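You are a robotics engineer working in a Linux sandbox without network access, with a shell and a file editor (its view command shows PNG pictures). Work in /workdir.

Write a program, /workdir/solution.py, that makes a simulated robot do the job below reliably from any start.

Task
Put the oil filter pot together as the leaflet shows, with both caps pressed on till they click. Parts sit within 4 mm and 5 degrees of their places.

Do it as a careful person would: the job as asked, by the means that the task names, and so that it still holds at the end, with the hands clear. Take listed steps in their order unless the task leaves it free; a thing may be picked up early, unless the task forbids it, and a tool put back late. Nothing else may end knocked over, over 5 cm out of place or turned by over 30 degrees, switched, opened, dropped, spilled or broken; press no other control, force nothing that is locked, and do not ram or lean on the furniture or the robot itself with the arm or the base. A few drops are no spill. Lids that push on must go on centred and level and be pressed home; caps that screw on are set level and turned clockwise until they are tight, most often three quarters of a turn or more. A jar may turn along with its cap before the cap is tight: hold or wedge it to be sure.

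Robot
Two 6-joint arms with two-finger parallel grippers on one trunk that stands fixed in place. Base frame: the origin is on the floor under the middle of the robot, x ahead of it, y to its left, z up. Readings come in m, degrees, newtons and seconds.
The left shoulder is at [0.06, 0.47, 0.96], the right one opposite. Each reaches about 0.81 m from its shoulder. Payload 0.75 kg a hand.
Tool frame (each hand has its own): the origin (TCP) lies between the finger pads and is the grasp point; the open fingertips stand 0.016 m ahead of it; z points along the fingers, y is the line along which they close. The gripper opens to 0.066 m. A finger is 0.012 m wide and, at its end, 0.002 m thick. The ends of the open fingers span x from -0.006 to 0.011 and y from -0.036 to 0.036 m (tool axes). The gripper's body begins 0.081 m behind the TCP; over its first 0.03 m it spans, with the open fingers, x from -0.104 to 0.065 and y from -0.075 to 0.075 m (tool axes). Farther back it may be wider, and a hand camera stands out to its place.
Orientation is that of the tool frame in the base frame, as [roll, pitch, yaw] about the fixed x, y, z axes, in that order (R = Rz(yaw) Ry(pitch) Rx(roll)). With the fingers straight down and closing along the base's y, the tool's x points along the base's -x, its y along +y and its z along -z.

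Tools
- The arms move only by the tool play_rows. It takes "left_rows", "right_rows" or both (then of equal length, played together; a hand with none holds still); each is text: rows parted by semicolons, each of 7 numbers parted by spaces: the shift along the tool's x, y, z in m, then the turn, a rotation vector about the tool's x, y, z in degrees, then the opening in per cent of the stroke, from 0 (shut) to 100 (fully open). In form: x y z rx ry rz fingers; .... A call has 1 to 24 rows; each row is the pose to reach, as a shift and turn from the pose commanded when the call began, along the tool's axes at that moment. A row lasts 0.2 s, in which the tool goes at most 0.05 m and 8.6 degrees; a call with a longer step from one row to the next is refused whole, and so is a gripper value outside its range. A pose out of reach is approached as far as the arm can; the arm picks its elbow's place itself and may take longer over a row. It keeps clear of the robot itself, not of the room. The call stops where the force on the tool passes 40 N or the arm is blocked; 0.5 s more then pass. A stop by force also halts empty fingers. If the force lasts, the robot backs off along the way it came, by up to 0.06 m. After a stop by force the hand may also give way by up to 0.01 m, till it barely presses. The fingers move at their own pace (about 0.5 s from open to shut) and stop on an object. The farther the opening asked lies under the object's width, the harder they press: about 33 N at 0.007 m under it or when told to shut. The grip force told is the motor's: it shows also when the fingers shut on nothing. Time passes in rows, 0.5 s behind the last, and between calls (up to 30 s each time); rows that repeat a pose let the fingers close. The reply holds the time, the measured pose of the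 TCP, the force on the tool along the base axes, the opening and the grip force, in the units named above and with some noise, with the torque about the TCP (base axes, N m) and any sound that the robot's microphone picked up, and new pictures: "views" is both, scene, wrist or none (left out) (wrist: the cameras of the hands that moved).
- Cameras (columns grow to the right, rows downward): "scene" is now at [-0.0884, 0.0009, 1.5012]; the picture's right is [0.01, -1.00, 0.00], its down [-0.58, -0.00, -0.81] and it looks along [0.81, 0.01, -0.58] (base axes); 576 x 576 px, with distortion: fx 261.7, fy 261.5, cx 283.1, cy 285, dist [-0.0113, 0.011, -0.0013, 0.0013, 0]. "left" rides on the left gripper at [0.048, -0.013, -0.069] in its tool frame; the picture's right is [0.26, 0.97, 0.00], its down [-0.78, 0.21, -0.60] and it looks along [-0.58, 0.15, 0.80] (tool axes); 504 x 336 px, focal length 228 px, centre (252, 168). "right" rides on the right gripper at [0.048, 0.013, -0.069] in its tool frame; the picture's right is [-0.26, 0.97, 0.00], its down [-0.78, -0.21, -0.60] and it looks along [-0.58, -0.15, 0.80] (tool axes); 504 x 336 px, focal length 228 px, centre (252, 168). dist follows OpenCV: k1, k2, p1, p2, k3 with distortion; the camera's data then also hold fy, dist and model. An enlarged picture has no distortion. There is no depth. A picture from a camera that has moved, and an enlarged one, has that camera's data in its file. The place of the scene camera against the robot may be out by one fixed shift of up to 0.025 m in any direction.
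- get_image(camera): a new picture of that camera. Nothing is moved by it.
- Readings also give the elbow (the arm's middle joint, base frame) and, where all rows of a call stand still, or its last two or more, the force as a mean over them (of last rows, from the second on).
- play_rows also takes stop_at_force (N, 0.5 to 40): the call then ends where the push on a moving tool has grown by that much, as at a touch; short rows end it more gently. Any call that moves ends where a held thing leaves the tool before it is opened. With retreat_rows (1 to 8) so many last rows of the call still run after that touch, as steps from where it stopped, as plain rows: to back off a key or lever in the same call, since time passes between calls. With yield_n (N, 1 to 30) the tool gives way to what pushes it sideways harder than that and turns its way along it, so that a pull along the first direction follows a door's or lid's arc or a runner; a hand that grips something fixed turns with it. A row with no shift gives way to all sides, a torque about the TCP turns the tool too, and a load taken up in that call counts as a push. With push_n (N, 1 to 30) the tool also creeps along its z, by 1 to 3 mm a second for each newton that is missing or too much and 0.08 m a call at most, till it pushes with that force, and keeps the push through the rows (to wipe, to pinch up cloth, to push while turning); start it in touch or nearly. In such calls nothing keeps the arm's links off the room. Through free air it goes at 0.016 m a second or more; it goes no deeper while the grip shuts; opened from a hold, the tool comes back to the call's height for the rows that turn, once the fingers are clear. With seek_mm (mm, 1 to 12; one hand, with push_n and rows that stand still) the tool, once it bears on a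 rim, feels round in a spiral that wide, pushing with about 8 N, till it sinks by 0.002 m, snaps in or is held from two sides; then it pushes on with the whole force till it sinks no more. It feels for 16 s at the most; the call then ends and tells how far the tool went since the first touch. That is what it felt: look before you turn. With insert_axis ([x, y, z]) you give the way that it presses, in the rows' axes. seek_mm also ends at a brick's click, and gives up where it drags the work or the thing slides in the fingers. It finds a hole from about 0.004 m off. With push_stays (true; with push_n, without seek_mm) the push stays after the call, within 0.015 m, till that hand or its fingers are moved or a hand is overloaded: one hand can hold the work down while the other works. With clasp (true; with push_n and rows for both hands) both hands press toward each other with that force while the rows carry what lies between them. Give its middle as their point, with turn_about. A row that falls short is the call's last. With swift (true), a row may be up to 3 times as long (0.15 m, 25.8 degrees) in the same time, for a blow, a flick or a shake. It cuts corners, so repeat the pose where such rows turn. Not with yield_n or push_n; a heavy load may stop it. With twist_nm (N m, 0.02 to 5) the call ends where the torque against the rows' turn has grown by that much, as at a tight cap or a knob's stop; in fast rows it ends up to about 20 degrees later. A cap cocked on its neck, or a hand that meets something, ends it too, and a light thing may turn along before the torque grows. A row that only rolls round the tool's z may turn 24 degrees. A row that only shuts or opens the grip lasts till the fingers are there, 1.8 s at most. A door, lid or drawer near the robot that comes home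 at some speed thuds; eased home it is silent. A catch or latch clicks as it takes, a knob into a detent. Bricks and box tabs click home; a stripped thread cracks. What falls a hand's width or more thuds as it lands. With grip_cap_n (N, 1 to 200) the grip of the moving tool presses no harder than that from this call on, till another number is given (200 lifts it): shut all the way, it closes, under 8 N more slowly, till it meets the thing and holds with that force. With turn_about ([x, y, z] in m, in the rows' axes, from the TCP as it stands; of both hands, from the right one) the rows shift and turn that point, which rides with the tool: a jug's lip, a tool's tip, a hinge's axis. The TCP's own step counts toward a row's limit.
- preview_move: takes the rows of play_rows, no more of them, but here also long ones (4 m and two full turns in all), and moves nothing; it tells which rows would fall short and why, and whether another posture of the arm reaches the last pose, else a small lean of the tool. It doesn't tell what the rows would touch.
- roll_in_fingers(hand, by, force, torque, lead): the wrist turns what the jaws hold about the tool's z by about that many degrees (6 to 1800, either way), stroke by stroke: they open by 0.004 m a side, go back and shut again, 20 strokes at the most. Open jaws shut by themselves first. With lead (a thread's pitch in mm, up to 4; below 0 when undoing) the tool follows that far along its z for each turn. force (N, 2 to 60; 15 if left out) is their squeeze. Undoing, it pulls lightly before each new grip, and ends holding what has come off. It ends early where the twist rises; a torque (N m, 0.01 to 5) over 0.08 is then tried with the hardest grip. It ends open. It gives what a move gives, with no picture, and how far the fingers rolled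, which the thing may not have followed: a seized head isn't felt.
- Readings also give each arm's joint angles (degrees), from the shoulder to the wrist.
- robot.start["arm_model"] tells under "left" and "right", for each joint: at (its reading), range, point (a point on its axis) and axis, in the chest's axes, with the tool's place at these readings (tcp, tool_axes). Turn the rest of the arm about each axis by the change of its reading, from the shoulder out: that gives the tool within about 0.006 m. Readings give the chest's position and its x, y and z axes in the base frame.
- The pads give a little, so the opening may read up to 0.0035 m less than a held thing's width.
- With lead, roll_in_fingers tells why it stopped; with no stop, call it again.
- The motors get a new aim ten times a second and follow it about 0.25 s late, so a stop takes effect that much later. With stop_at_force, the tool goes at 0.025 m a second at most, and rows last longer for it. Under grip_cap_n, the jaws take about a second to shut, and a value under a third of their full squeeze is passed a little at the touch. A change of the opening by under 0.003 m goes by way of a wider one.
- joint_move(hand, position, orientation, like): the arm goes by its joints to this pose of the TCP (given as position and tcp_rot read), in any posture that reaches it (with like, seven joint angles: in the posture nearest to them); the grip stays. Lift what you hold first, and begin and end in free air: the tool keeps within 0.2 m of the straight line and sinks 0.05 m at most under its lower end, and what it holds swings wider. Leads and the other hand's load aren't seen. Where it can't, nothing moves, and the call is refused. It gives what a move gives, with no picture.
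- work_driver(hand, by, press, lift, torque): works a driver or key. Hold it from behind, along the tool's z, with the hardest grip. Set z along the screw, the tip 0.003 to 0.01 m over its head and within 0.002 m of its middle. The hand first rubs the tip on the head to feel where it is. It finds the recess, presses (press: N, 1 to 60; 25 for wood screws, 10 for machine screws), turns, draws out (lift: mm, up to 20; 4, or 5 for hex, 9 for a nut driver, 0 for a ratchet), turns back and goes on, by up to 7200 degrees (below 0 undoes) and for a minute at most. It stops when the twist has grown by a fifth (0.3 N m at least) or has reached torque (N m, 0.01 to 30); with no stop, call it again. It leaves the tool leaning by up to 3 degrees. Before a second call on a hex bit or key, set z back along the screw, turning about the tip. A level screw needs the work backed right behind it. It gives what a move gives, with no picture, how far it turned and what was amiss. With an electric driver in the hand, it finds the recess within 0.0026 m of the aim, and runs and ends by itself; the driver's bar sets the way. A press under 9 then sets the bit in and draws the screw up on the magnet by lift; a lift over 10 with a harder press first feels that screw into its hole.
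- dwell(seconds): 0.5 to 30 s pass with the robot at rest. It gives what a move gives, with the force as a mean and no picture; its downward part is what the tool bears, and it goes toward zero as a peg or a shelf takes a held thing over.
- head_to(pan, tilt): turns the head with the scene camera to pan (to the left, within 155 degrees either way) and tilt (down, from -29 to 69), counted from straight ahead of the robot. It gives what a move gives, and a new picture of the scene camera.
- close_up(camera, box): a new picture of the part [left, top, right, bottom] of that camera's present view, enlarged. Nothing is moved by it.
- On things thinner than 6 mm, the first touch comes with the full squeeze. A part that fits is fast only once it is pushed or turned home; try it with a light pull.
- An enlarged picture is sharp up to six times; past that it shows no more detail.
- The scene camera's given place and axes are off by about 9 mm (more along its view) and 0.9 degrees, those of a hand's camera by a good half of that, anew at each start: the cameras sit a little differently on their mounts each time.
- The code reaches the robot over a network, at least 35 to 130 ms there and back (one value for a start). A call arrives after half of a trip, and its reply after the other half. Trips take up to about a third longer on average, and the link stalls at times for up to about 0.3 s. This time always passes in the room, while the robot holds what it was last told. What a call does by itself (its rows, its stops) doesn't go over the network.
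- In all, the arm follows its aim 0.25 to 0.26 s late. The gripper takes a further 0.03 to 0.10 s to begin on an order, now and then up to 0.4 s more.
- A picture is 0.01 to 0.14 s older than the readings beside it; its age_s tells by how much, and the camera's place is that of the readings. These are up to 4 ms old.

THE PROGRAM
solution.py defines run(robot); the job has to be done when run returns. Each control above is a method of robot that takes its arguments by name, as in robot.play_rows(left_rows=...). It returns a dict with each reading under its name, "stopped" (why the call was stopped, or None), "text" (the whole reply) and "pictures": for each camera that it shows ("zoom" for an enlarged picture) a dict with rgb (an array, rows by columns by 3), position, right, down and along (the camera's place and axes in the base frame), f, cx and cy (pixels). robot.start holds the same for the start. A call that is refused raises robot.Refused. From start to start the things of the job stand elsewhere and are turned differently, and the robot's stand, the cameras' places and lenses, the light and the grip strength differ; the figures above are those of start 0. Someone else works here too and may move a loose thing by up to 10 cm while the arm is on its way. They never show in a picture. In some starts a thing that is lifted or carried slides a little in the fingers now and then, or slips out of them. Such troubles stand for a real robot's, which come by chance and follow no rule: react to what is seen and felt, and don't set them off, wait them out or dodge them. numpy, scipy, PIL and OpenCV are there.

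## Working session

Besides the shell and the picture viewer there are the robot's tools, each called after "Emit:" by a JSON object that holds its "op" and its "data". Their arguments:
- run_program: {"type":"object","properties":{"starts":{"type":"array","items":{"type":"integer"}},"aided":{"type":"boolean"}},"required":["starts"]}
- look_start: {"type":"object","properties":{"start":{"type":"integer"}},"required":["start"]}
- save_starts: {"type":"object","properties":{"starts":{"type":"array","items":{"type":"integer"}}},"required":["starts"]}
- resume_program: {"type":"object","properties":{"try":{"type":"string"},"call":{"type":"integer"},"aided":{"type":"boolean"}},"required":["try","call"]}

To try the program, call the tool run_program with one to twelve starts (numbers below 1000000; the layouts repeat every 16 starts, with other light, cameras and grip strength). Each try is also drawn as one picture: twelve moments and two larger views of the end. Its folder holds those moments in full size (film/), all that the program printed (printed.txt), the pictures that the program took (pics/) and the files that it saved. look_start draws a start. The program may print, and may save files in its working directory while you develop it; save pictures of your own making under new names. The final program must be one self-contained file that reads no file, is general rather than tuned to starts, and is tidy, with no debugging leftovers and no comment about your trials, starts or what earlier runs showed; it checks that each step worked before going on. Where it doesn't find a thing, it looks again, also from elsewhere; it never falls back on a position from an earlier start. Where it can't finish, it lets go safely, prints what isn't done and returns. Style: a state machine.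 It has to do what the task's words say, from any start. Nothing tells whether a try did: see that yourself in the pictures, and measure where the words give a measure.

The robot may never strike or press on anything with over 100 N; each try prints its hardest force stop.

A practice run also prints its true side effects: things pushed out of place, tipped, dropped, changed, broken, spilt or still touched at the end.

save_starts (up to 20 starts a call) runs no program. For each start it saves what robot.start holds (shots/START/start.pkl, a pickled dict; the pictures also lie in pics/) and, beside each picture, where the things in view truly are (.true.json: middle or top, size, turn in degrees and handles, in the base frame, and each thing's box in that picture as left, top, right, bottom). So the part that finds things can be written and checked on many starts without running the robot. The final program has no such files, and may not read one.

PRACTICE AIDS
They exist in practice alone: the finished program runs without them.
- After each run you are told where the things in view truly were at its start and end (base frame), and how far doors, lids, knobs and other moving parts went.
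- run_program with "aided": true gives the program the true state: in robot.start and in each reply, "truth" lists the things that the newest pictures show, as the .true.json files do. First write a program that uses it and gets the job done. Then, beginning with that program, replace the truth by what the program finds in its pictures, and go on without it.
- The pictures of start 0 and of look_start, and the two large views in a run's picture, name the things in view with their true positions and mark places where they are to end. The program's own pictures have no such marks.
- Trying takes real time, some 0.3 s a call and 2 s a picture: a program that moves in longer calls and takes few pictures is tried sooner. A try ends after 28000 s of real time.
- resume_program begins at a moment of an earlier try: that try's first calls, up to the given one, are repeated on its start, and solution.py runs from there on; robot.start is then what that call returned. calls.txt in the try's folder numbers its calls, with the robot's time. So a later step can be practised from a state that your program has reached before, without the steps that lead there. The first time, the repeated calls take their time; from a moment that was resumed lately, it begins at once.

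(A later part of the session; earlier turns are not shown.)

View /tmp/a.png

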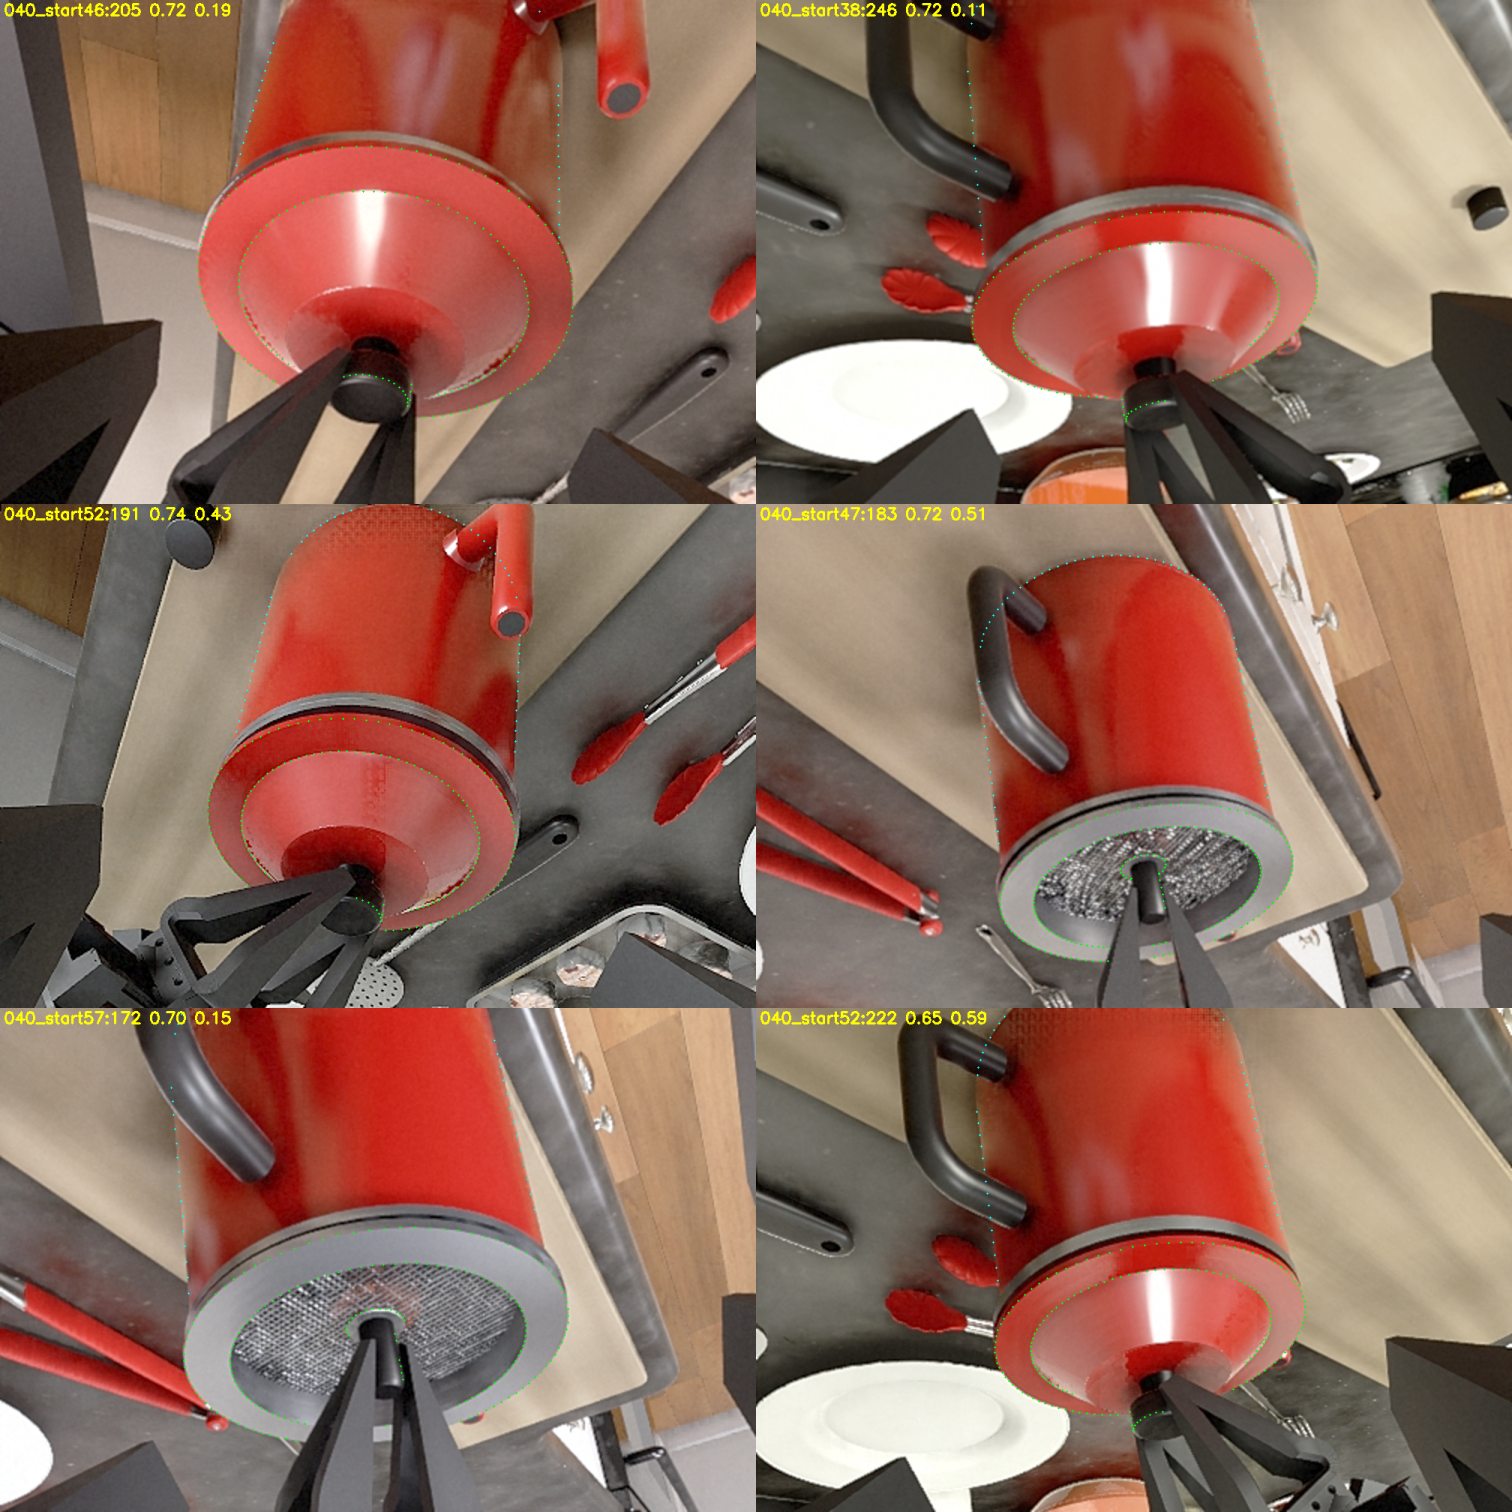

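```bash
cd /workdir && wc -l src/*.py && cat src/80_job.py
```

```text
   140 src/10_geometry.py
   211 src/20_shapes.py
    40 src/25_leaflet.py
   209 src/30_vision.py
   209 src/40_arm.py
    60 src/45_hand.py
   204 src/50_finding.py
   303 src/55_scene.py
   127 src/60_routes.py
   371 src/70_plans.py
   611 src/80_job.py
  2485 total


# ---------------------------------------------------------------- the job

# Tool poses as x, y, z, azimuth and lean: where each hand waits, and from where it first looks over the board.
PARKED = {'left': (0.34, 0.50, 1.30, -15, 65), 'right': (0.30, -0.36, 1.32, 20, 65)}
SURVEY = {'left': [(0.34, 0.30, 1.18, -90, 30), (0.48, 0.31, 1.15, -80, 10), (0.42, 0.42, 1.17, -90, 0),
                   (0.39, 0.37, 1.16, 50, -10), (0.47, 0.38, 1.19, 100, -20)],
          'right': [(0.28, -0.23, 1.18, 20, 15), (0.32, -0.23, 1.2, 0, 15), (0.32, -0.15, 1.14, 70, 0),
                    (0.41, -0.17, 1.14, 80, 15)]}
# How often a state may be entered for one part.
PATIENCE = 24


class State(Enum):
    CALIBRATE = auto()
    SURVEY = auto()
    CHOOSE = auto()
    SEARCH = auto()
    APPROACH = auto()
    GRASP = auto()
    SLIDE_POT = auto()
    SET_DOWN = auto()
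    CARRY = auto()
    ALIGN = auto()
    INSERT = auto()
    CENTRE = auto()
    PRESS = auto()
    RELEASE = auto()
    INSPECT = auto()
    RECOVER = auto()
    GIVE_UP = auto()
    WITHDRAW = auto()
    DONE = auto()


def stance(x, y, z, azimuth, lean):
    return frame((x, y, z), tool_rotation(azimuth, lean))


def rim_points(name, pose, rims=None):
    """Points just outside a part's rims."""
    return apply(pose, np.vstack([circle(*rim + 0.002, 12) for rim in SHAPES[name].rims[:rims]]))


class Job:
    """The state machine. Each state is a method of that name, which gives the next state.

    plan is the carry at hand, host the pose of its seat as the working hand sees it, and watching the hands that look on.
    depth is how far into its seat the part was let go, fallen the last part that has got away from a hand, and refuted
    lists the places where a part was looked for in vain.
    """

    def __init__(self, robot):
        self.link = Link(robot)
        self.hands = [Hand(self.link, side) for side in ('left', 'right')]
        self.scene = Scene(self.hands)
        self.plan = self.host = self.depth = self.fallen = self.pot_goal = self.trouble = None
        self.watching, self.seat_sighting, self.refuted, self.counts = [], [], [], Counter()

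    def step(self, state):
        try:
            if self.count(state) > PATIENCE:
                raise Trouble(f'the step {state.name} did not work in {PATIENCE} tries')
            return getattr(self, state.name.lower())()
        except Dropped:
            return State.WITHDRAW if self.trouble else State.RECOVER
        except Trouble as trouble:
            print(f'Trouble: {trouble}.')
            self.trouble = trouble
            return {State.GIVE_UP: State.WITHDRAW, State.WITHDRAW: State.DONE}.get(state, State.GIVE_UP)

    def count(self, event):
        """Count an event, and tell how often it has happened since the last part was fitted."""
        self.counts[event] += 1
        return self.counts[event]

    # -- moving and looking

    def go(self, hand, goal):
        """Bring a hand to a pose by a free way, and check that it got there."""
        gap, load = (hand.gap, self.plan) if hand.holding else (hand.opening, None)
        for _ in range(3):
            corners, spare = route(self.scene, hand, [hand.pose, goal], gap, self.obstacles(hand), load)
            note('go', hand.side, corners and len(corners), round(spare * 1000) if corners else None)
            if spare < -0.04:
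                break
            stopped = hand.swing(corners)
            if separation(hand.pose, goal)[0] < 0.02:
                return
            note('short', stopped, self.link.readings['text'][-300:])
            if stopped:
                hand.slide(raised(hand.pose, 0.05))
        raise Trouble(f'the {hand.side} hand finds no free way')

    def obstacles(self, hand):
        scene, plan = self.scene, self.plan
        if self.link.holds:
            scene.put(plan.name, plan.part)
        return scene.others(plan.name if hand.holding else None) + scene.partner(hand).bodies

    def make_room(self, hand, goal, *beyond):
        """Park the other hand if it is near this one's way to a pose, or near the poses beyond."""
        scene, partner, load = self.scene, self.scene.partner(hand), self.plan if hand.holding else None
        if not partner.holding and separation(partner.pose, stance(*PARKED[partner.side]))[0] > 0.05:
            way = [raised(blend(hand.pose, goal, share), rise) for share in (0.1, 0.3, 0.5, 0.75) for rise in (0, 0.1)]
            way += [goal, *beyond]
            rooms = [clearance(scene, hand, way, STROKE, bodies, load) for bodies in (partner.bodies, [])]
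            if (rooms[0] < np.minimum(rooms[1], 0.015)).any():
                self.go(partner, stance(*PARKED[partner.side]))

    def travel(self, hand, goal, *beyond):
        self.make_room(hand, goal, *beyond)
        self.go(hand, goal)

    def face(self, hand, points, handy, taken=()):
        """Bring a free hand to where it sees these points well."""
        self.obstacles(hand)
        tool = viewpoint(self.scene, hand, points, np.ones(len(points)), handy, taken)[1]
        note('face', hand.side, tool is not None)
        hand.opening = STROKE
        if tool is not None and separation(tool, hand.pose)[0] > 0.002:
            self.travel(hand, tool)

    def look(self, hand, points=None):
        view = hand.look(points)
        view.bystanders = self.scene.partner(hand).bodies
        return view

    def look_closely(self, hand, name, pose):
        """The pose of a part that is expected at about this one, from an enlarged picture; None if it isn't there."""
        name, above = self.scene.token(name)
        shape, pose = SHAPES[name], pose @ above
        view = self.look(hand, np.vstack([apply(pose, circle(shape.radius + 0.018, z, 12)) for z in (0, shape.height)]))
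        found = self.scene.pinpoint(view, name, pose)
        note('closely', hand.side, name, found is not None and ((pose_vector(found) - pose_vector(pose)) * [1e3, 1e3, 1e3, 1, 1]).round(1))
        sketch(view, name, Fit(pose if found is None else found), [])
        return None if found is None else found @ inverse(above)

    def check_spout(self, hand, view):
        """See how the pot is turned, from this view and from one that shows what it hides."""
        scene = self.scene
        around = apply(scene.poses['pot'], circle(SPOUT_OUT * MM, 0.09, 36))
        hidden = around[~unhidden(view, around, scene.before(view))]
        self.face(hand, np.vstack([around, hidden, hidden]), raised(hand.pose, 0.03))
        scene.find_spout([view, self.look(hand)], 0.05)

    # -- the part and its seat

    @property
    def seat(self):
        return SEATS[self.plan.name]

    def on_axis(self, height):
        """The point on the seat's axis at a height in mm above the pot's foot."""
        return apply(self.host, UP * (height - home_height(self.seat.host)) * MM)

    def height_of(self, part):
        return apply(inverse(self.host), part[:3, 3])[2] / MM + home_height(self.seat.host)

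    def offset_of(self, part):
        """The shift that brings a part's foot onto the seat's axis."""
        return self.on_axis(self.height_of(part)) - part[:3, 3]

    def misfit_of(self, part):
        """How far a part is off the seat's axis, in mm and in degrees."""
        return np.linalg.norm(self.offset_of(part)) / MM, angle_between(part[:3, 2], self.host[:3, 2])

    def is_home(self, part):
        """Whether a part that is seen at this pose sits in its place. One that hangs on an edge stands higher there."""
        (off, tilt), ledge = self.misfit_of(part), min(self.seat.entry - self.seat.home, 14)
        return off < 8 and -7 < self.height_of(part) - self.seat.home < 0.75 * ledge \
            and np.radians(tilt) * SHAPES[self.plan.name].radius < 0.35 * ledge * MM

    def rise_from(self, part):
        """How far a part must rise to be well over its seat; nothing if it is down at the board."""
        above = part[2, 3] - BOARD_Z
        return max((self.seat.entry + HEADROOM) * MM - above, 0.025) if above > 0.03 else 0

    def over_seat(self, height):
        """The tool's pose that holds the part level on its seat's axis at this height."""
        part = self.plan.part
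        return self.plan.tool_for(frame(self.on_axis(height), turn_onto(part[:3, 2], self.host[:3, 2]) @ part[:3, :3]))

    def measure(self, part, error):
        """See where a part and its seat are. Gives the part's pose, or None, and whether the seat was seen.

        A hand that only looks on stands still, so what it saw of the seat holds when the part comes to hide that.
        """
        plan, scene = self.plan, self.scene
        names, expected, sightings = (plan.name, self.seat.host), [part, self.host], []
        for hand in self.watching:
            foreign, poses = hand is not plan.hand, [part, self.host]
            view = self.look(hand, np.vstack([rim_points(*pair) for pair in zip(names, poses)]))
            for index, name in enumerate(names):
                others = scene.before(view, *names, 'pot') + [(SHAPES[names[1 - index]], poses[1 - index])]
                others += [(BODIES['pot'], scene.poses['pot'])] * ('pot' not in names)
                fit = refine(view, BODIES[name], poses[index], error + 0.005 * foreign, (5, 1.5)[index], others)
                if index == 0 and fit.support < 0.6 and plan.hand.holding:
                    swivelled = [refine(view, BODIES[name], pose, 0.012, 6, others) for pose in plan.swivels()]
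                    better = [other for other in swivelled if other.credible and other.least > max(fit.least + 0.1, 0.4)
                              and other.support > fit.support + 0.12]
                    fit = max(better, key=lambda fit: fit.support, default=fit)
                note('  ', hand.side, name, 'sup %.2f %.2f seen %.2f' % (fit.support, fit.least, fit.seen), ((pose_vector(fit.pose) - pose_vector(expected[index])) * [1e3, 1e3, 1e3, 1, 1]).round(1))
                sketch(view, name, fit, others)
                if not fit.credible:
                    continue
                sighting = index, SHAPES[name].radius, view.eye, fit, foreign
                if foreign and index:
                    if fit.score > 0.35 or not self.seat_sighting:
                        self.seat_sighting = [sighting]
                    continue
                sightings.append(sighting)
                if foreign:
                    poses = [fit.pose, shifted(self.host, (fit.pose - part)[:3, 3])]
                elif not index:
                    part = poses[0] = fit.pose
        sightings += self.seat_sighting
        seen = [index for index, *_ in sightings]
        part, self.host = combine(expected, [[0.01] * 3 + [10, 10], [error] * 3 + [0.7, 0.7]], sightings)
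        note('measured', seen, (self.offset_of(part) * 1000).round(1), round(self.height_of(part), 1), round(self.misfit_of(part)[1], 1))
        return part if 0 in seen else None, 1 in seen

    def call_observer(self):
        """Bring the other hand to where it sees the part and its seat."""
        plan, observer = self.plan, self.scene.partner(self.plan.hand)
        worker = hand_shape(round(HANDLING[plan.name].opening))
        taken = [(worker, plan.tool_for(plan.goal)), (worker, raised(plan.hand.pose, 0.02)),
                 (SHAPES[plan.name], frame(self.on_axis(self.seat.entry + HEADROOM)))]
        self.face(observer, np.vstack([rim_points(plan.name, plan.part, 2), rim_points(self.seat.host, self.host, 2),
                                       rim_points(self.seat.host, self.host, 1)]), observer.pose, taken)
        self.watching, self.seat_sighting = [plan.hand, observer], []

    def close_in(self, within):
        """Nudge the held part to within some mm of its seat's axis."""
        plan = self.plan
        for _ in range(6):
            if self.misfit_of(plan.part)[0] < within:
                break
            plan.hand.nudge(plan.part[:3, 3], 0.8 * self.offset_of(plan.part))
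            note('nudged', (self.offset_of(plan.part) * 1000).round(1), round(self.height_of(plan.part), 1))

    def eccentricity(self):
        """The shift that brings a large part in its seat onto the pot's own axis, as the hand that looks on sees it."""
        name, scene, pot = self.plan.name, self.scene, frame(self.on_axis(0), self.host[:3, :3])
        home = seat_pose(pot, name)
        view = self.look(self.watching[-1], np.vstack([rim_points(name, home), rim_points('pot', pot)]))
        others = scene.before(view, 'pot', name, *scene.fitted)
        fits = [refine(view, SHAPES[name], home, 0.009, 2, others),
                refine(view, POT_WALL, pot, 0.009, 1.5, others + [(SHAPES[name], home)])]
        sightings = [(index, SHAPES[name].radius, view.eye, fit, True) for index, fit in enumerate(fits) if fit.credible]
        part, _ = combine([home, pot], [[2 * MM, 2 * MM, 0.7 * MM, 0.7, 0.7], [0.1 * MM] * 3 + [0.1] * 2], sightings)
        note('ECC', name, ((home - part)[:3, 3] * 1000).round(1), [(round(f.support, 2), round(f.least, 2), round(f.seen, 2)) for f in fits], unit(view.eye - home[:3, 3]).round(2))
        sketch(view, name, fits[0], others)
        sketch(view, 'pot', fits[1], others)
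        return (home - part)[:3, 3] * [1, 1, 0]

    def lose(self, name):
        self.scene.lost.add(name)
        return State.CHOOSE

    # -- the states

    def calibrate(self):
        """Find how each camera sits on its hand."""
        for hand in self.hands:
            for swerve in (0, -25, 25):
                x, y, z, azimuth, lean = PARKED[hand.side]
                hand.swing([hand.joints_for(stance(x, y, z, azimuth + swerve, lean - abs(swerve)))])
                if hand.find_fingers(hand.look(), False) and hand.find_fingers(hand.close_up([102, 30, 402, 230]), True):
                    break
            else:
                raise Trouble(f"the {hand.side} camera doesn't show the fingers")
        return State.SURVEY

    def survey(self):
        """Look over the board, calibrate the arms, and find the parts."""
        scene, views = self.scene, self.scene.surveyed
        for shift in ((0, 0, 0), (0.03, -0.05, 0.01), (-0.03, 0.05, 0.03)):
            for hand in self.hands:
                for spot in SURVEY[hand.side]:
                    hand.swing([lifted(hand, shifted(stance(*spot), shift), 0)])
                    views.append(hand.look())
            scene.find_large(views)
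            if all(name in scene.poses for name in LARGE):
                break
        if 'pot' not in scene.poses:
            raise Trouble("the pot isn't to be seen")
        scene.find_spout(views)
        scene.find_board(views)
        scene.learn_colours(views)
        for name in SMALL:
< truncated lines 306-336 >
...firms it."""
        scene = self.scene
        name = next(name for name in SHAPES if name in scene.lost)
        shown, above = scene.token(name)
        spots, landings = next(scene.resting_places(shown, 0.03))[1], []
        if name == self.fallen != 'pot':
            spots, landings = scene.relief(name, work_area(0.03, [0])), list(scene.landing_places(name))
        spots = spots + UP * (SHAPES[shown].height + 0.004)
        chances, eyes = scene.chances(name, spots), []
        doubted = [pose for other, pose in self.refuted if other == name] * 2
        for _ in range(6 if self.link.holds else 20):
            apart = np.linalg.norm(spots[:, None] - spots, axis=2)
            near = apart[((apart < 0.1) @ chances).argmax()] < 0.16
            choices = [(*viewpoint(scene, hand, spots[near], chances[near], hand.pose, used=eyes), hand)
                       for hand in self.hands if not hand.holding]
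            _, tool, seen, hand = max(choices, key=lambda choice: choice[0])
            chances[near] *= 0.7
            if tool is None:
                continue
            chances[np.flatnonzero(near)[seen]] *= 0.2
            note('search', name, hand.side, round(_, 2), seen.mean().round(2), np.average(spots[near], 0).round(2))
            hand.opening = STROKE
            if separation(tool, hand.pose)[0] > 0.002:
                self.travel(hand, tool)
            view = self.look(hand)
            eyes.append(view.eye)
            fits = [fit for fit in scene.recognise(view, shown, doubt=0.1, landings=landings)
                    if sum(level_distance(fit.pose, pose) < 0.012 for pose in doubted) < 2]
            for fit in fits[:2]:
                doubted.append(fit.pose)
                found = self.look_closely(hand, name, fit.pose @ inverse(above))
                if found is not None:
                    scene.put(name, found)
                    if name == 'pot':
                        self.check_spout(hand, view)
                    return State.CHOOSE
        if self.refuted:
            self.refuted.clear()
            return State.SEARCH
        if not self.link.holds:
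            raise Trouble(f"the {name} isn't to be found")
        self.plan = plan_set_aside(scene, self.plan)
        return State.SET_DOWN

    def approach(self):
        """Bring the open hand over the part, and check that the part lies as was thought."""
        plan, scene = self.plan, self.scene
        hand, name = plan.hand, plan.name
        hand.opening = STROKE
        self.travel(hand, backed_off(plan.tool_for(plan.start), name), plan.tool_for(plan.start))
        found = self.look_closely(hand, name, plan.start)
        if found is None:
            scene.lost.add(name)
            self.face(hand, rim_points(name, plan.start, 1), raised(hand.pose, 0.08))
            found = self.look_closely(hand, name, plan.start)
        if found is None:
            self.refuted.append((name, plan.start))
            return State.SEARCH
        scene.put(name, found)
        distance, angle = separation(found, plan.start)
        if distance > 0.008 or angle > 6:
            return State.CHOOSE
        plan.start, pick = found, plan.tool_for(found)
        if separation(hand.pose, backed_off(pick, name))[0] > 0.02:
            self.travel(hand, backed_off(pick, name), pick)
        return State.GRASP

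    def grasp(self):
        """Go down round the part, grip it, and lift it."""
        plan = self.plan
        hand, name, pick = plan.hand, plan.name, plan.tool_for(plan.start)
        handling = HANDLING['handle' if name == 'pot' and self.scene.fitted else name]
        hand.opening = handling.opening * MM
        hand.settle(backed_off(pick, name, 0.8), 2 * MM, 3)
        hand.slide(backed_off(pick, name, 0.5))
        stopped = hand.slide(raised(pick, 0.003), 0.025, stop_at_force=12)
        if not stopped or separation(hand.pose, pick)[0] < 0.008:
            hand.settle(pick, 1.2 * MM, 3)
            hand.grip(handling.width * MM)
        note('down', bool(stopped), ((hand.pose - pick)[:3, 3] * 1000).round(1), hand.gap, hand.holding)
        if not hand.holding:
            hand.open(handling.opening * MM)
            hand.slide(backed_off(pick, name))
            self.refuted += [(name, plan.start)] * (self.count('missed') % 3 == 0)
            return self.lose(name)
        centred = plan.in_hand[1, 3]
        plan.in_hand = inverse(hand.pose) @ plan.start
        plan.in_hand[1, 3] = centred
        if name == 'pot':
            return State.SLIDE_POT
        rise = self.rise_from(plan.start)
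        low, high = raised(hand.pose, 8 * MM), raised(hand.pose, rise or 0.025)
        rooms = clearance(self.scene, hand, [low, high], hand.gap, self.scene.sure_others(name), plan)
        note('lift', (rooms * 1000).round())
        hand.slide(low if not rise and rooms[1] < min(rooms[0], 0.003) else high)
        return State.CARRY if plan.final else State.SET_DOWN

    def slide_pot(self):
        """Slide the pot along the board and then see where it stands. By its rim, the hand takes some of its weight."""
        plan = self.plan
        hand, goal, lift = plan.hand, plan.tool_for(plan.goal), 0 if self.scene.fitted else 0.012
        self.make_room(hand, goal)
        stopped = hand.slide(raised(goal, lift), 0.05)
        note('slid', stopped, ((hand.pose - goal)[:3, 3] * 1000).round(1), hand.gap)
        hand.slide(shifted(hand.pose, (goal - hand.pose)[:3, 3] * [not stopped, not stopped, 1] - UP * lift * 2 / 3), 0.03)
        note('slid', ((hand.pose - goal)[:3, 3] * 1000).round(1), hand.gap)
        self.scene.put('pot', shifted(plan.goal, (plan.part - plan.goal)[:3, 3] * [1, 1, 0]))
        hand.open(HANDLING['pot'].opening * MM)
        hand.slide(backed_off(hand.pose, 'pot'))
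        return self.lose('pot')

    def set_down(self):
        """Put the part down on the board."""
        plan = self.plan
        hand, down = plan.hand, plan.tool_for(plan.goal)
        self.travel(hand, raised(down, 0.025), down)
        hand.slide(raised(down, 0.012))
        hand.slide(raised(down, -0.004), 0.025, stop_at_force=7)
        note('set down', bool(self.link.readings['stopped']), ((hand.pose - down)[:3, 3] * 1000).round(1), hand.gap)
        self.scene.put(plan.name, shifted(plan.goal, (plan.part - plan.goal)[:3, 3] * [1, 1, 0]))
        hand.open(HANDLING[plan.name].opening * MM)
        hand.slide(backed_off(hand.pose, plan.name))
        return State.CHOOSE

    def carry(self):
        """Bring the part over its seat. The other hand looks on where the part hides its seat or has little play."""
        plan, pot = self.plan, self.scene.poses['pot']
        self.host = seat_pose(pot, plan.name, home_height(self.seat.host))
        self.watching, self.seat_sighting, self.link.sounds = [plan.hand], [], []
        self.travel(plan.hand, waiting_pose(self.scene, plan), plan.tool_for(plan.goal))
        if plan.name in LARGE or self.seat.play < 3:
            self.call_observer()
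        return State.ALIGN

    def align(self):
        """Measure how the part lies in the hand and over its seat, and correct till it is level and centred just above."""
        plan, seat, hand = self.plan, self.seat, self.plan.hand
        for turn_ in range(6):
            part, host_seen = self.measure(plan.part, 0.004 if turn_ else 0.009)
            if part is None or not (host_seen or turn_):
                return self.unseen(part)
            slid = separation(part, plan.part)
            plan.in_hand = inverse(hand.pose) @ part
            if slid[0] > 0.008 or slid[1] > 8:
                return State.CHOOSE
            (off, tilt), above = self.misfit_of(part), self.height_of(part) - seat.entry
            if above < 11 and off < seat.play * (0.4 + 0.1 * turn_) and tilt < 2.5 + turn_ / 2:
                return State.INSERT
            if above > 10 or off > 5 or tilt > 2.5:
                for height in (13, 6):
                    hand.slide(self.over_seat(seat.entry + height))
            self.close_in(0.3 * seat.play)
        hand.slide(self.over_seat(seat.entry + HEADROOM))
        return State.ALIGN

    def unseen(self, part):
        """What to do when the held part, or else its seat, didn't show."""
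        plan = self.plan
        if len(self.watching) == 1:
            self.call_observer()
            return State.ALIGN
        if part is not None:
            return self.lose('pot')
        self.plan = plan_relay(self.scene, self.scene, plan.name, [plan.hold]) or plan_set_aside(self.scene, plan)
        return State.SET_DOWN

    def insert(self):
        """Lower the part onto its seat, and feel that it goes on.

        The joints' friction can set off a stop on force, so a stop only counts where the part sinks no further at its entry.
        """
        plan, seat, hand = self.plan, self.seat, self.plan.hand
        depth = self.height_of(plan.goal) if seat.release else seat.home + (-3 if plan.name in CAPS else 1)
        for force in (7, 7, 9, 11, 13):
            before, way = self.height_of(plan.part), self.on_axis(depth) - plan.part[:3, 3]
            entered = before < seat.entry - 8
            hand.slide(shifted(hand.pose, way * UP if entered else way), 0.02, stop_at_force=force if entered else 7)
            note('inserted', bool(self.link.readings['stopped']), round(self.height_of(plan.part), 1), round(depth, 1), self.link.readings[hand.side + '_ft_force'], (self.offset_of(plan.part) * 1000).round(1), self.link.clicked)
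            if not max(depth, seat.home) + 3.5 < self.height_of(plan.part) < max(before - 1.5, seat.entry - 12):
                break
        if self.height_of(plan.part) > max(seat.entry - 3.5, depth + 4):
            hand.slide(raised(hand.pose, (seat.entry + 12 - self.height_of(plan.part)) * MM))
            return State.ALIGN if self.count('blocked') % 2 else State.CARRY
        if plan.name in CAPS:
            return State.PRESS
        return State.CENTRE if plan.name in ('strainer', 'lid') else State.RELEASE

    def centre(self):
        """The play of the large parts adds up, so shift each onto the pot's own axis before it is let go."""
        for _ in range(3):
            shift = self.eccentricity()
            if np.linalg.norm(shift) < 1.2 * MM:
                break
            self.plan.hand.nudge(self.plan.part[:3, 3], shift)
        return State.RELEASE

    def press(self):
        """Press a cap, harder and harder, till it clicks."""
        plan, seat, hand = self.plan, self.seat, self.plan.hand
        for force in (9, 12, 15, 18, 22):
            if self.link.clicked or self.height_of(plan.part) < seat.home - 4:
                break
            hand.push(-UP, force, 1.6)
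            note('push', force, round(self.height_of(plan.part), 1), self.link.readings[hand.side + '_ft_force'], (self.offset_of(plan.part) * 1000).round(1), self.link.clicked)
        hand.push(-UP, 2, 1.6)
        note('eased', round(self.height_of(plan.part), 1), self.link.readings[hand.side + '_ft_force'], self.link.clicked)
        if self.link.clicked:
            return State.RELEASE
        hand.slide(raised(hand.pose, (seat.entry + HEADROOM - self.height_of(plan.part)) * MM))
        return State.ALIGN

    def release(self):
        """Let go, and rise clear of the part."""
        plan, hand = self.plan, self.plan.hand
        self.depth = self.seat.entry - self.height_of(plan.part)
        hand.open(HANDLING[plan.name].opening * MM)
        hand.slide(raised(hand.pose, max(self.depth + HEADROOM + 10, 0) * MM))
        return State.INSPECT

    def inspect(self):
        """Check that the part sits in its place. One that lies amiss in two views is picked up again.

        A cap must have clicked. A ring that wasn't led onto the post, or whose outline doesn't show, must show its colour.
        """
        plan, seat, scene = self.plan, self.seat, self.scene
        home = frame(self.on_axis(seat.home), self.host[:3, :3])
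        scene.put(plan.name, home)
        plan.hand.open()
        part, _ = self.measure(home, 0.005)
        if part is None or not self.is_home(part):
            self.watching, self.seat_sighting = [plan.hand], []
            self.face(plan.hand, rim_points(plan.name, home, 1), raised(plan.hand.pose, 0.05))
            again, _ = self.measure(home, 0.009)
            part = part if again is None and plan.name in LARGE else again
        if part is not None:
            scene.put(plan.name, part)
        sits = plan.name in SMALL if part is None else self.is_home(part)
        if plan.name in CAPS:
            sits = sits and self.link.clicked
        elif plan.name in RINGS and (part is None or self.depth < 3):
            sits = sits and scene.looks_like(self.look(plan.hand), plan.name, home)
        note('SITS', plan.name, sits, self.link.clicked)
        if not sits:
            self.fallen = plan.name
            return self.lose(plan.name) if part is None else State.CHOOSE
        if seat.host != 'spout':
            scene.put('pot', shifted(scene.poses['pot'], (self.on_axis(0) - scene.place('pot')) * [1, 1, 0]))
        scene.fit(plan.name)
        self.counts.clear()
        return State.CHOOSE

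    def recover(self):
        """After a part has slipped out: see whether a ring fell onto the post, else look below where the part was lost."""
        plan, scene = self.plan, self.scene
        hand, part, self.fallen = plan.hand, plan.part, plan.name
        note('DROPPED', plan.name, (part[:3, 3] * 1000).round(), self.link.readings['stopped'], self.link.sounds[-3:])
        if plan.name in RINGS and plan.final and level_distance(part, plan.goal) < 0.015:
            return State.RELEASE
        hand.open(HANDLING[plan.name].opening * MM)
        hand.slide(raised(hand.pose, self.rise_from(part) or 0.03))
        below = scene.relief(plan.name, apply(part, SHAPES[plan.name].skin))[:, 2].max()
        scene.put(plan.name, frame((*part[:2, 3], max(min(part[2, 3], below), BOARD_Z))))
        return self.lose(plan.name)

    def give_up(self):
        """Put down what a hand still holds."""
        if self.link.holds and self.plan.name == 'pot':
            self.plan.hand.open(HANDLING['pot'].opening * MM)
        elif self.link.holds:
            self.plan = plan_set_aside(self.scene, self.plan)
            self.set_down()
        return State.WITHDRAW

    def withdraw(self):
        """Take the hands clear, and tell what isn't done."""
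        if self.scene.pending:
            print('Not done:', ', '.join(self.scene.pending) + ' not in place.')
        else:
            print('Done: all parts are in place, and both caps have clicked.')
        for hand in self.hands if self.scene.board is not None else ():
            if not hand.holding:
                self.go(hand, stance(*PARKED[hand.side]))
        return State.DONE


def run(robot):
    job, state = Job(robot), State.CALIBRATE
    while state is not State.DONE:
        state = job.step(state)
```

```bash
cd /workdir && sed -n 300,340p src/80_job.py; cat src/20_shapes.py src/25_leaflet.py
```

```text
        scene = self.scene
        if scene.lost:
            return State.SEARCH
        if not scene.pending:
            return State.WITHDRAW
        name = scene.pending[0]
        if self.link.holds:
            plan = plan_held(scene, self.plan) or plan_set_aside(scene, self.plan)
        else:
            plan = plan_part(scene, name, 5 if self.counts[name] < 3 else AWKWARD, True)
            if not (scene.fitted and plan and plan.cost < DESPERATE) and self.counts[State.SLIDE_POT] < 6:
                first, self.pot_goal = plan_ahead(scene, self.pot_goal)
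                plan = first or plan
        if not plan:
            raise Trouble(f'there is no way to bring the {name} to its place')
        self.plan = plan
        self.count(plan.name)
        note('PLAN', plan.name, plan.hand.side, plan.final, round(plan.cost, 1), 'lean', round(180 - tilt_of(plan.in_hand)), (plan.goal[:3, 3] * 1000).round())
        if self.link.holds:
            return State.CARRY if plan.final else State.SET_DOWN
        return State.APPROACH

    def search(self):
        """Look for a lost part, first near where it was and then everywhere, till a close look confirms it."""
        scene = self.scene
        name = next(name for name in SHAPES if name in scene.lost)
        shown, above = scene.token(name)
        spots, landings = next(scene.resting_places(shown, 0.03))[1], []
        if name == self.fallen != 'pot':
            spots, landings = scene.relief(name, work_area(0.03, [0])), list(scene.landing_places(name))
        spots = spots + UP * (SHAPES[shown].height + 0.004)
        chances, eyes = scene.chances(name, spots), []
        doubted = [pose for other, pose in self.refuted if other == name] * 2
        for _ in range(6 if self.link.holds else 20):
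            apart = np.linalg.norm(spots[:, None] - spots, axis=2)
            near = apart[((apart < 0.1) @ chances).argmax()] < 0.16
            choices = [(*viewpoint(scene, hand, spots[near], chances[near], hand.pose, used=eyes), hand)
                       for hand in self.hands if not hand.holding]
            _, tool, seen, hand = max(choices, key=lambda choice: choice[0])
            chances[near] *= 0.7
            if tool is None:


# ---------------------------------------------------------------- shapes of the parts and of the hands

# Distances beyond this one all count the same.
FAR = 0.04


class Body:
    """A solid that lies within a ball round its middle. Points are given in its own frame."""

    middle, ball = np.zeros(3), 0.0

    def distance(self, points):
        raise NotImplementedError

    def blocks(self, points, eyes, slack, step=1.2 * MM):
        """Which points the body hides from an eye, or each from its own."""
        lengths = np.linalg.norm(eyes - points, axis=1)
        rays, to_middle = (eyes - points) / lengths[:, None], self.middle - points
        nearest = (to_middle * rays).sum(1)
        near = ((to_middle ** 2).sum(1) - nearest ** 2 < self.ball ** 2) & (nearest > -self.ball)
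        steps = np.clip(nearest[near, None] + span(self.ball, step), 0, lengths[near, None])
        blocked = np.zeros(len(points), bool)
        blocked[near] = (self.distance(points[near, None] + steps[..., None] * rays[near, None]) < slack).any(1)
        return blocked


class Shape(Body):
    """A turned body, given in mm from the middle of its foot.

    profile is its section as (radius, height), rims are its circular edges, walls its upright cylinder faces as
    (radius, bottom, top), tubes what sticks out of it in its x-z plane as (from, to, radius), ripple the depth
    of the flutes round it, and bead the radius to which its first rim is rolled.
    """

    CELL, BORDER = 0.5 * MM, 0.06

    def __init__(self, profile, rims, walls=(), tubes=(), ripple=0, bead=0):
        profile, self.ripple, self.bead = np.array(profile) * MM, ripple * MM, bead * MM
        self.radius, self.height = profile.max(0)
        self.foot_radius = profile[profile[:, 1] == 0, 0].max()
        self.rims = np.array(rims) * MM
        self.tubes = [(np.array(a) * MM, np.array(b) * MM, r * MM) for a, b, r in tubes]
        self.sides = [(UP * low * MM, UP * high * MM, r * MM) for r, low, high in walls] + self.tubes
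        self.extent = max([self.radius] + [np.hypot(*b[:2]) + r for _, b, r in self.tubes])
        self.middle, self.ball = UP * self.height / 2, np.hypot(self.extent, self.height / 2)
        self.skin = np.vstack([circle(r, z, int(r / 0.002) + 6) for r, z in profile if r > 0.7 * self.radius]
                              + [sample_line(a, b, 6)[0] for a, b, _ in self.tubes])
        cells = (np.array([self.height + 2 * self.BORDER, self.radius + self.BORDER]) / self.CELL).astype(int)
        solid = np.zeros(cells, np.uint8)
        cv2.fillPoly(solid, [np.rint((profile + [0, self.BORDER]) / self.CELL).astype(np.int32)], 1)
        outside, inside = (cv2.distanceTransform(m, cv2.DIST_L2, 5) for m in (1 - solid, solid))
        self.depths = (outside - np.maximum(inside - 1, 0)) * self.CELL

    def distance(self, points):
        """Signed distance from the surface."""
        (rows, columns), x, y, z = self.depths.shape, points[..., 0], points[..., 1], points[..., 2]
        row = np.clip((z + self.BORDER) / self.CELL + 0.5, 0, rows - 1).astype(np.int32)
        column = np.minimum(np.sqrt(x * x + y * y) / self.CELL + 0.5, columns - 1).astype(np.int32)
        distance = self.depths.take(row * columns + column)
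        if self.tubes:
            near = (np.abs(y) < FAR) & (np.abs(x) < self.extent + FAR) & (z < self.height + FAR)
            x, y, z, least = x[near], y[near], z[near], distance[near]
            for (x0, _, z0), (x1, _, z1), radius in ((a.tolist(), b.tolist(), r) for a, b, r in self.tubes):
                share = np.clip(((x - x0) * (x1 - x0) + (z - z0) * (z1 - z0)) / ((x1 - x0) ** 2 + (z1 - z0) ** 2), 0, 1)
                away = np.sqrt((x - x0 - share * (x1 - x0)) ** 2 + y * y + (z - z0 - share * (z1 - z0)) ** 2)
                least = np.minimum(least, away - radius)
            distance[near] = least
        return distance

    def underside(self, spacing):
        """Points on the faces that show from below."""
        across, levels = span(self.radius, spacing), np.arange(0, self.height, MM)
        columns = lattice(across, across, levels).reshape(-1, len(levels), 3)
        solid = self.distance(columns) <= 0
        return columns[np.arange(len(columns)), solid.argmax(1)][solid.any(1)]

    def edges(self, eye, spacing):
        """Points on the rims and on the outlines of the round faces as seen from an eye, with their directions."""
        pieces = []
        for radius, height in self.rims:
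            angles = np.linspace(0, 2 * np.pi, int(np.clip(2 * np.pi * radius / spacing, 12, 100)), endpoint=False)
            c, s = np.cos(angles), np.sin(angles)
            pieces.append((np.column_stack([radius * c, radius * s, height + 0 * c]), np.column_stack([-s, c, 0 * c])))
        points, tangents = join(pieces + side_lines(self.sides, eye, spacing))
        free = ~self.blocks(points, eye, -0.4 * MM)
        if not self.bead:
            return points[free], tangents[free]
        rolled = np.arange(len(points)) < len(pieces[0][0])
        core, outward = points - UP * self.bead, unit(np.cross(tangents, eye - points) + 1e-12)
        inner, outer = rolled & free, rolled & free & (outward[:, 2] > -0.2)
        return join([((core - self.bead * outward)[inner], tangents[inner]),
                     ((core + self.bead * outward)[outer], tangents[outer]),
                     (points[free & ~rolled], tangents[free & ~rolled])])


def side_lines(cylinders, eye, spacing):
    """Points and directions along the straight outlines of cylinders, as seen from an eye."""
    pieces = [(np.zeros((0, 3)), np.zeros((0, 3)))]
    for a, b, radius in cylinders:
        axis = unit(b - a)
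        toward = eye - a - (eye - a) @ axis * axis
        cosine = radius / np.linalg.norm(toward)
        count = int(min(np.linalg.norm(np.cross(b - a, unit(eye - a))) / spacing, 15))
        for side in (1, -1) if cosine < 0.9 and count else ():
            out = radius * (cosine * unit(toward) + side * np.sqrt(1 - cosine ** 2) * np.cross(axis, unit(toward)))
            pieces.append(sample_line(a + out, b + out, count))
    return pieces


def ring(height, ripple=0):
    radius, hole = 27 - ripple / 4, 7.5 - ripple / 2
    return Shape([(7.5, 0), (27, 0), (27, height), (7.5, height)], [(radius, height), (radius, 0), (hole, height)],
                 [(radius, 0, height)], ripple=ripple)


def cap(radius, height):
    return Shape([(0, 0), (radius, 0), (radius, height), (0, height)], [(radius - 0.2, height - 0.2), (radius, 0)],
                 [(radius, 0, height)])


SPOUT_OUT, SPOUT_TOP = 105.5, 117
POT_BODY = dict(profile=[(0, 0), (62, 0), (65.7, 3), (65.7, 124.5), (62.4, 124.5), (62.4, 3), (0, 3)],
                rims=[(64.5, 125), (65, 2.5)], walls=[(65.7, 6, 118)], bead=1.5)
POT_TUBES = [((66, 0, 22), (SPOUT_OUT, 0, 55), 7), ((SPOUT_OUT, 0, 55), (SPOUT_OUT, 0, SPOUT_TOP - 6), 7),
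             ((-66, 0, 30), (-104, 0, 35), 6.6), ((-108.5, 0, 40), (-108.5, 0, 93), 6.6),
             ((-66, 0, 101), (-102, 0, 101), 6.6)]
SHAPES = {
    'pot': Shape(**POT_BODY, tubes=POT_TUBES),
    'bowl': Shape([(0, 0), (53, 0), (60.5, 34), (60.5, 69), (69, 69), (69, 72), (58.1, 72), (58.1, 34), (51, 4), (6, 4),
                   (6, 46), (4, 52.3), (0, 52.3)], [(69, 72), (58.1, 72), (51, 4), (4, 52.3), (53, 0)], [(6, 8, 42)]),
    'support disc': ring(9),
    'felt ring': ring(10),
    'cartridge': ring(18, 1.1),
    'clamp cap': cap(17, 14),
    'strainer': Shape([(0, 0), (53, 0), (56.5, 13.5), (69, 13.5), (69, 16.5), (53.8, 16.5), (51, 2), (6.7, 2), (6.7, 30),
                       (0, 30)], [(69, 16.5), (53.8, 16.5), (10.9, 2)], [(6.7, 5, 27)]),
    'lid': Shape([(0, 25), (31, 25), (48, 9), (48, 0), (52, 0), (52, 7.1), (69, 7.1), (69, 10.2), (53.8, 10.2), (32.7, 28.5),
                  (8, 28.5), (8, 38), (14.7, 38), (14.7, 51), (0, 51)],
                 [(69, 10.2), (53.8, 10.2), (14.3, 49.5)], [(14.7, 39, 49)]),
    'spout cap': cap(11.5, 18),
    'spout': Shape([(0, 0), (7, 0), (7, SPOUT_TOP - 3), (5.75, SPOUT_TOP), (0, SPOUT_TOP)],
                   [(5.75, SPOUT_TOP), (4.52, SPOUT_TOP)], [(6.9, 85, SPOUT_TOP - 4)], ripple=0.2),
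}
# The shapes without what depends on their turn.
BODIES = {**SHAPES, 'pot': Shape(**POT_BODY)}
# What shows of the pot's body under the flanges of the parts in it.
POT_WALL = Shape(POT_BODY['profile'], POT_BODY['rims'][1:], [(65.7, 6, 105)])
# The room that a part may take up once it has been moved.
ROAMING = {name: cap(shape.extent / MM + 100, shape.height / MM) for name, shape in SHAPES.items()}

# A finger's sections in the tool frame: z, least and most x, and how far its two faces lie outside the opening.
FINGER = np.array([(16, -2, 8, 0, 2.5), (-20, -14, 15.5, 3, 16), (-36, -19, 19, 4, 24), (-46, -25, 27, 6, 27),
                   (-56, -28, 26, 7, 27), (-81, -20, 12, 8, 28)]) * MM
# The boxes of the hand's body: rail, camera, housing and wrist.
HAND_BOXES = np.array([[(-30, 35), (-75, 75), (-112, -81)], [(36, 65), (-27, 27), (-88, -58)],
                       [(-104, -45), (-25, 25), (-145, -81)], [(-40, 40), (-40, 40), (-230, -112)]]) * MM
FOREARM_SHAPE = cap(42, 300)
PINCH_X, TIP_Z = 2.8 * MM, 16 * MM


class HandShape(Body):
    """A hand with its fingers some way apart. skin holds points on its surface, and padding their margins."""

    middle, ball = np.array([0, 0, -0.1]), 0.145

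    def __init__(self, gap):
        self.gap = gap
        depths = np.arange(TIP_Z, FINGER[-1, 0], -0.005)
        x0, x1, t0, t1 = self.section(depths)
        fingers = np.vstack([np.column_stack([x, side * (gap / 2 + t), depths]) for side in (1, -1)
                             for x, t in ((x0, t0), (x0, t1), (x1, t0), (x1, t1), ((x0 + x1) / 2, t1))])
        grids = [lattice(*[np.linspace(a, b, int((b - a) / 0.018) + 2) for a, b in box]) for box in HAND_BOXES]
        body = np.vstack([grid[box_distance(grid, box) > -1e-6] for grid, box in zip(grids, HAND_BOXES)])
        self.skin, self.padding = np.vstack([fingers, body]), np.r_[np.zeros(len(fingers)), np.full(len(body), 4 * MM)]

    @staticmethod
    def section(depths):
        return [np.interp(-depths, -FINGER[:, 0], column) for column in FINGER.T[1:]]

    def distance(self, points):
        x, out, z = points[..., 0], np.abs(points[..., 1]) - self.gap / 2, points[..., 2]
        x0, x1, t0, t1 = self.section(z)
        fingers = reduce(np.maximum, [x0 - x, x - x1, t0 - out, out - t1, z - TIP_Z, FINGER[-1, 0] - z])
        return reduce(np.minimum, [fingers] + [box_distance(points, box) for box in HAND_BOXES])


@lru_cache(maxsize=None)
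def hand_shape(millimetres):
    return HandShape(millimetres * MM)


def finger_pieces(gap):
    """The fingers as convex bodies, each given by its corners."""
    pieces = []
    for side in (1, -1):
        sections = [lattice((x0, x1), side * (gap / 2 + np.array([t0, t1])), [z]) for z, x0, x1, t0, t1 in FINGER]
        pieces += [np.vstack(pair) for pair in zip(sections, sections[1:])]
    return pieces


def finger_outline(gap):
    """The straight edges by which the hand's camera sees the fingertips."""
    pieces = []
    for side in (1, -1):
        near, far, inner, corner, outer = np.array(
            [(7.7, 0, 16), (-2, 0, 16), (-14.8, 3.6, -20), (7.7, 2.3, 16), (15.3, 17.6, -20)]) * MM + [0, gap / 2, 0]
        flip = np.array([1, side, 1])
        pieces += [sample_line(a * flip, b * flip, n) for a, b, n in ((near, far, 8), (far, inner, 20), (corner, outer, 20))]
    return join(pieces)


# ---------------------------------------------------------------- the leaflet: what goes where, in which order

@dataclass(frozen=True)
class Seat:
    """The part that takes another, and how much play that one has on it. Heights are those of its foot above the pot's
    foot, in mm: when it is home, when it first could touch, and the highest from which it may slide home by itself."""
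    host: str
    play: float
    home: float
    entry: float
    release: float = None
    out: float = 0


SEATS = {
    'bowl': Seat('pot', 8, 55.5, 124.5),
    'support disc': Seat('bowl', 3.5, 59.5, 107.8, 100),
    'felt ring': Seat('bowl', 3.5, 68.5, 107.8, 100),
    'cartridge': Seat('bowl', 3.5, 78.5, 107.8, 100),
    'clamp cap': Seat('bowl', 3.2, 97, 107.8),
    'strainer': Seat('bowl', 5, 114, 127.5),
    'lid': Seat('strainer', 1.8, 123.4, 130.5),
    'spout cap': Seat('spout', 2, 102, SPOUT_TOP, out=SPOUT_OUT),
}
LARGE = ('pot', 'bowl', 'strainer', 'lid')
RINGS = ('support disc', 'felt ring', 'cartridge')
CAPS = ('clamp cap', 'spout cap')
SMALL = RINGS + CAPS
# How far above its entry a part is brought in, in mm.
HEADROOM = 20


def home_height(name):
    return SEATS[name].home if name in SEATS else 0


def seat_pose(pot, name, height=None):
    return pot @ frame(np.array([SEATS[name].out, 0, SEATS[name].home if height is None else height]) * MM)
```

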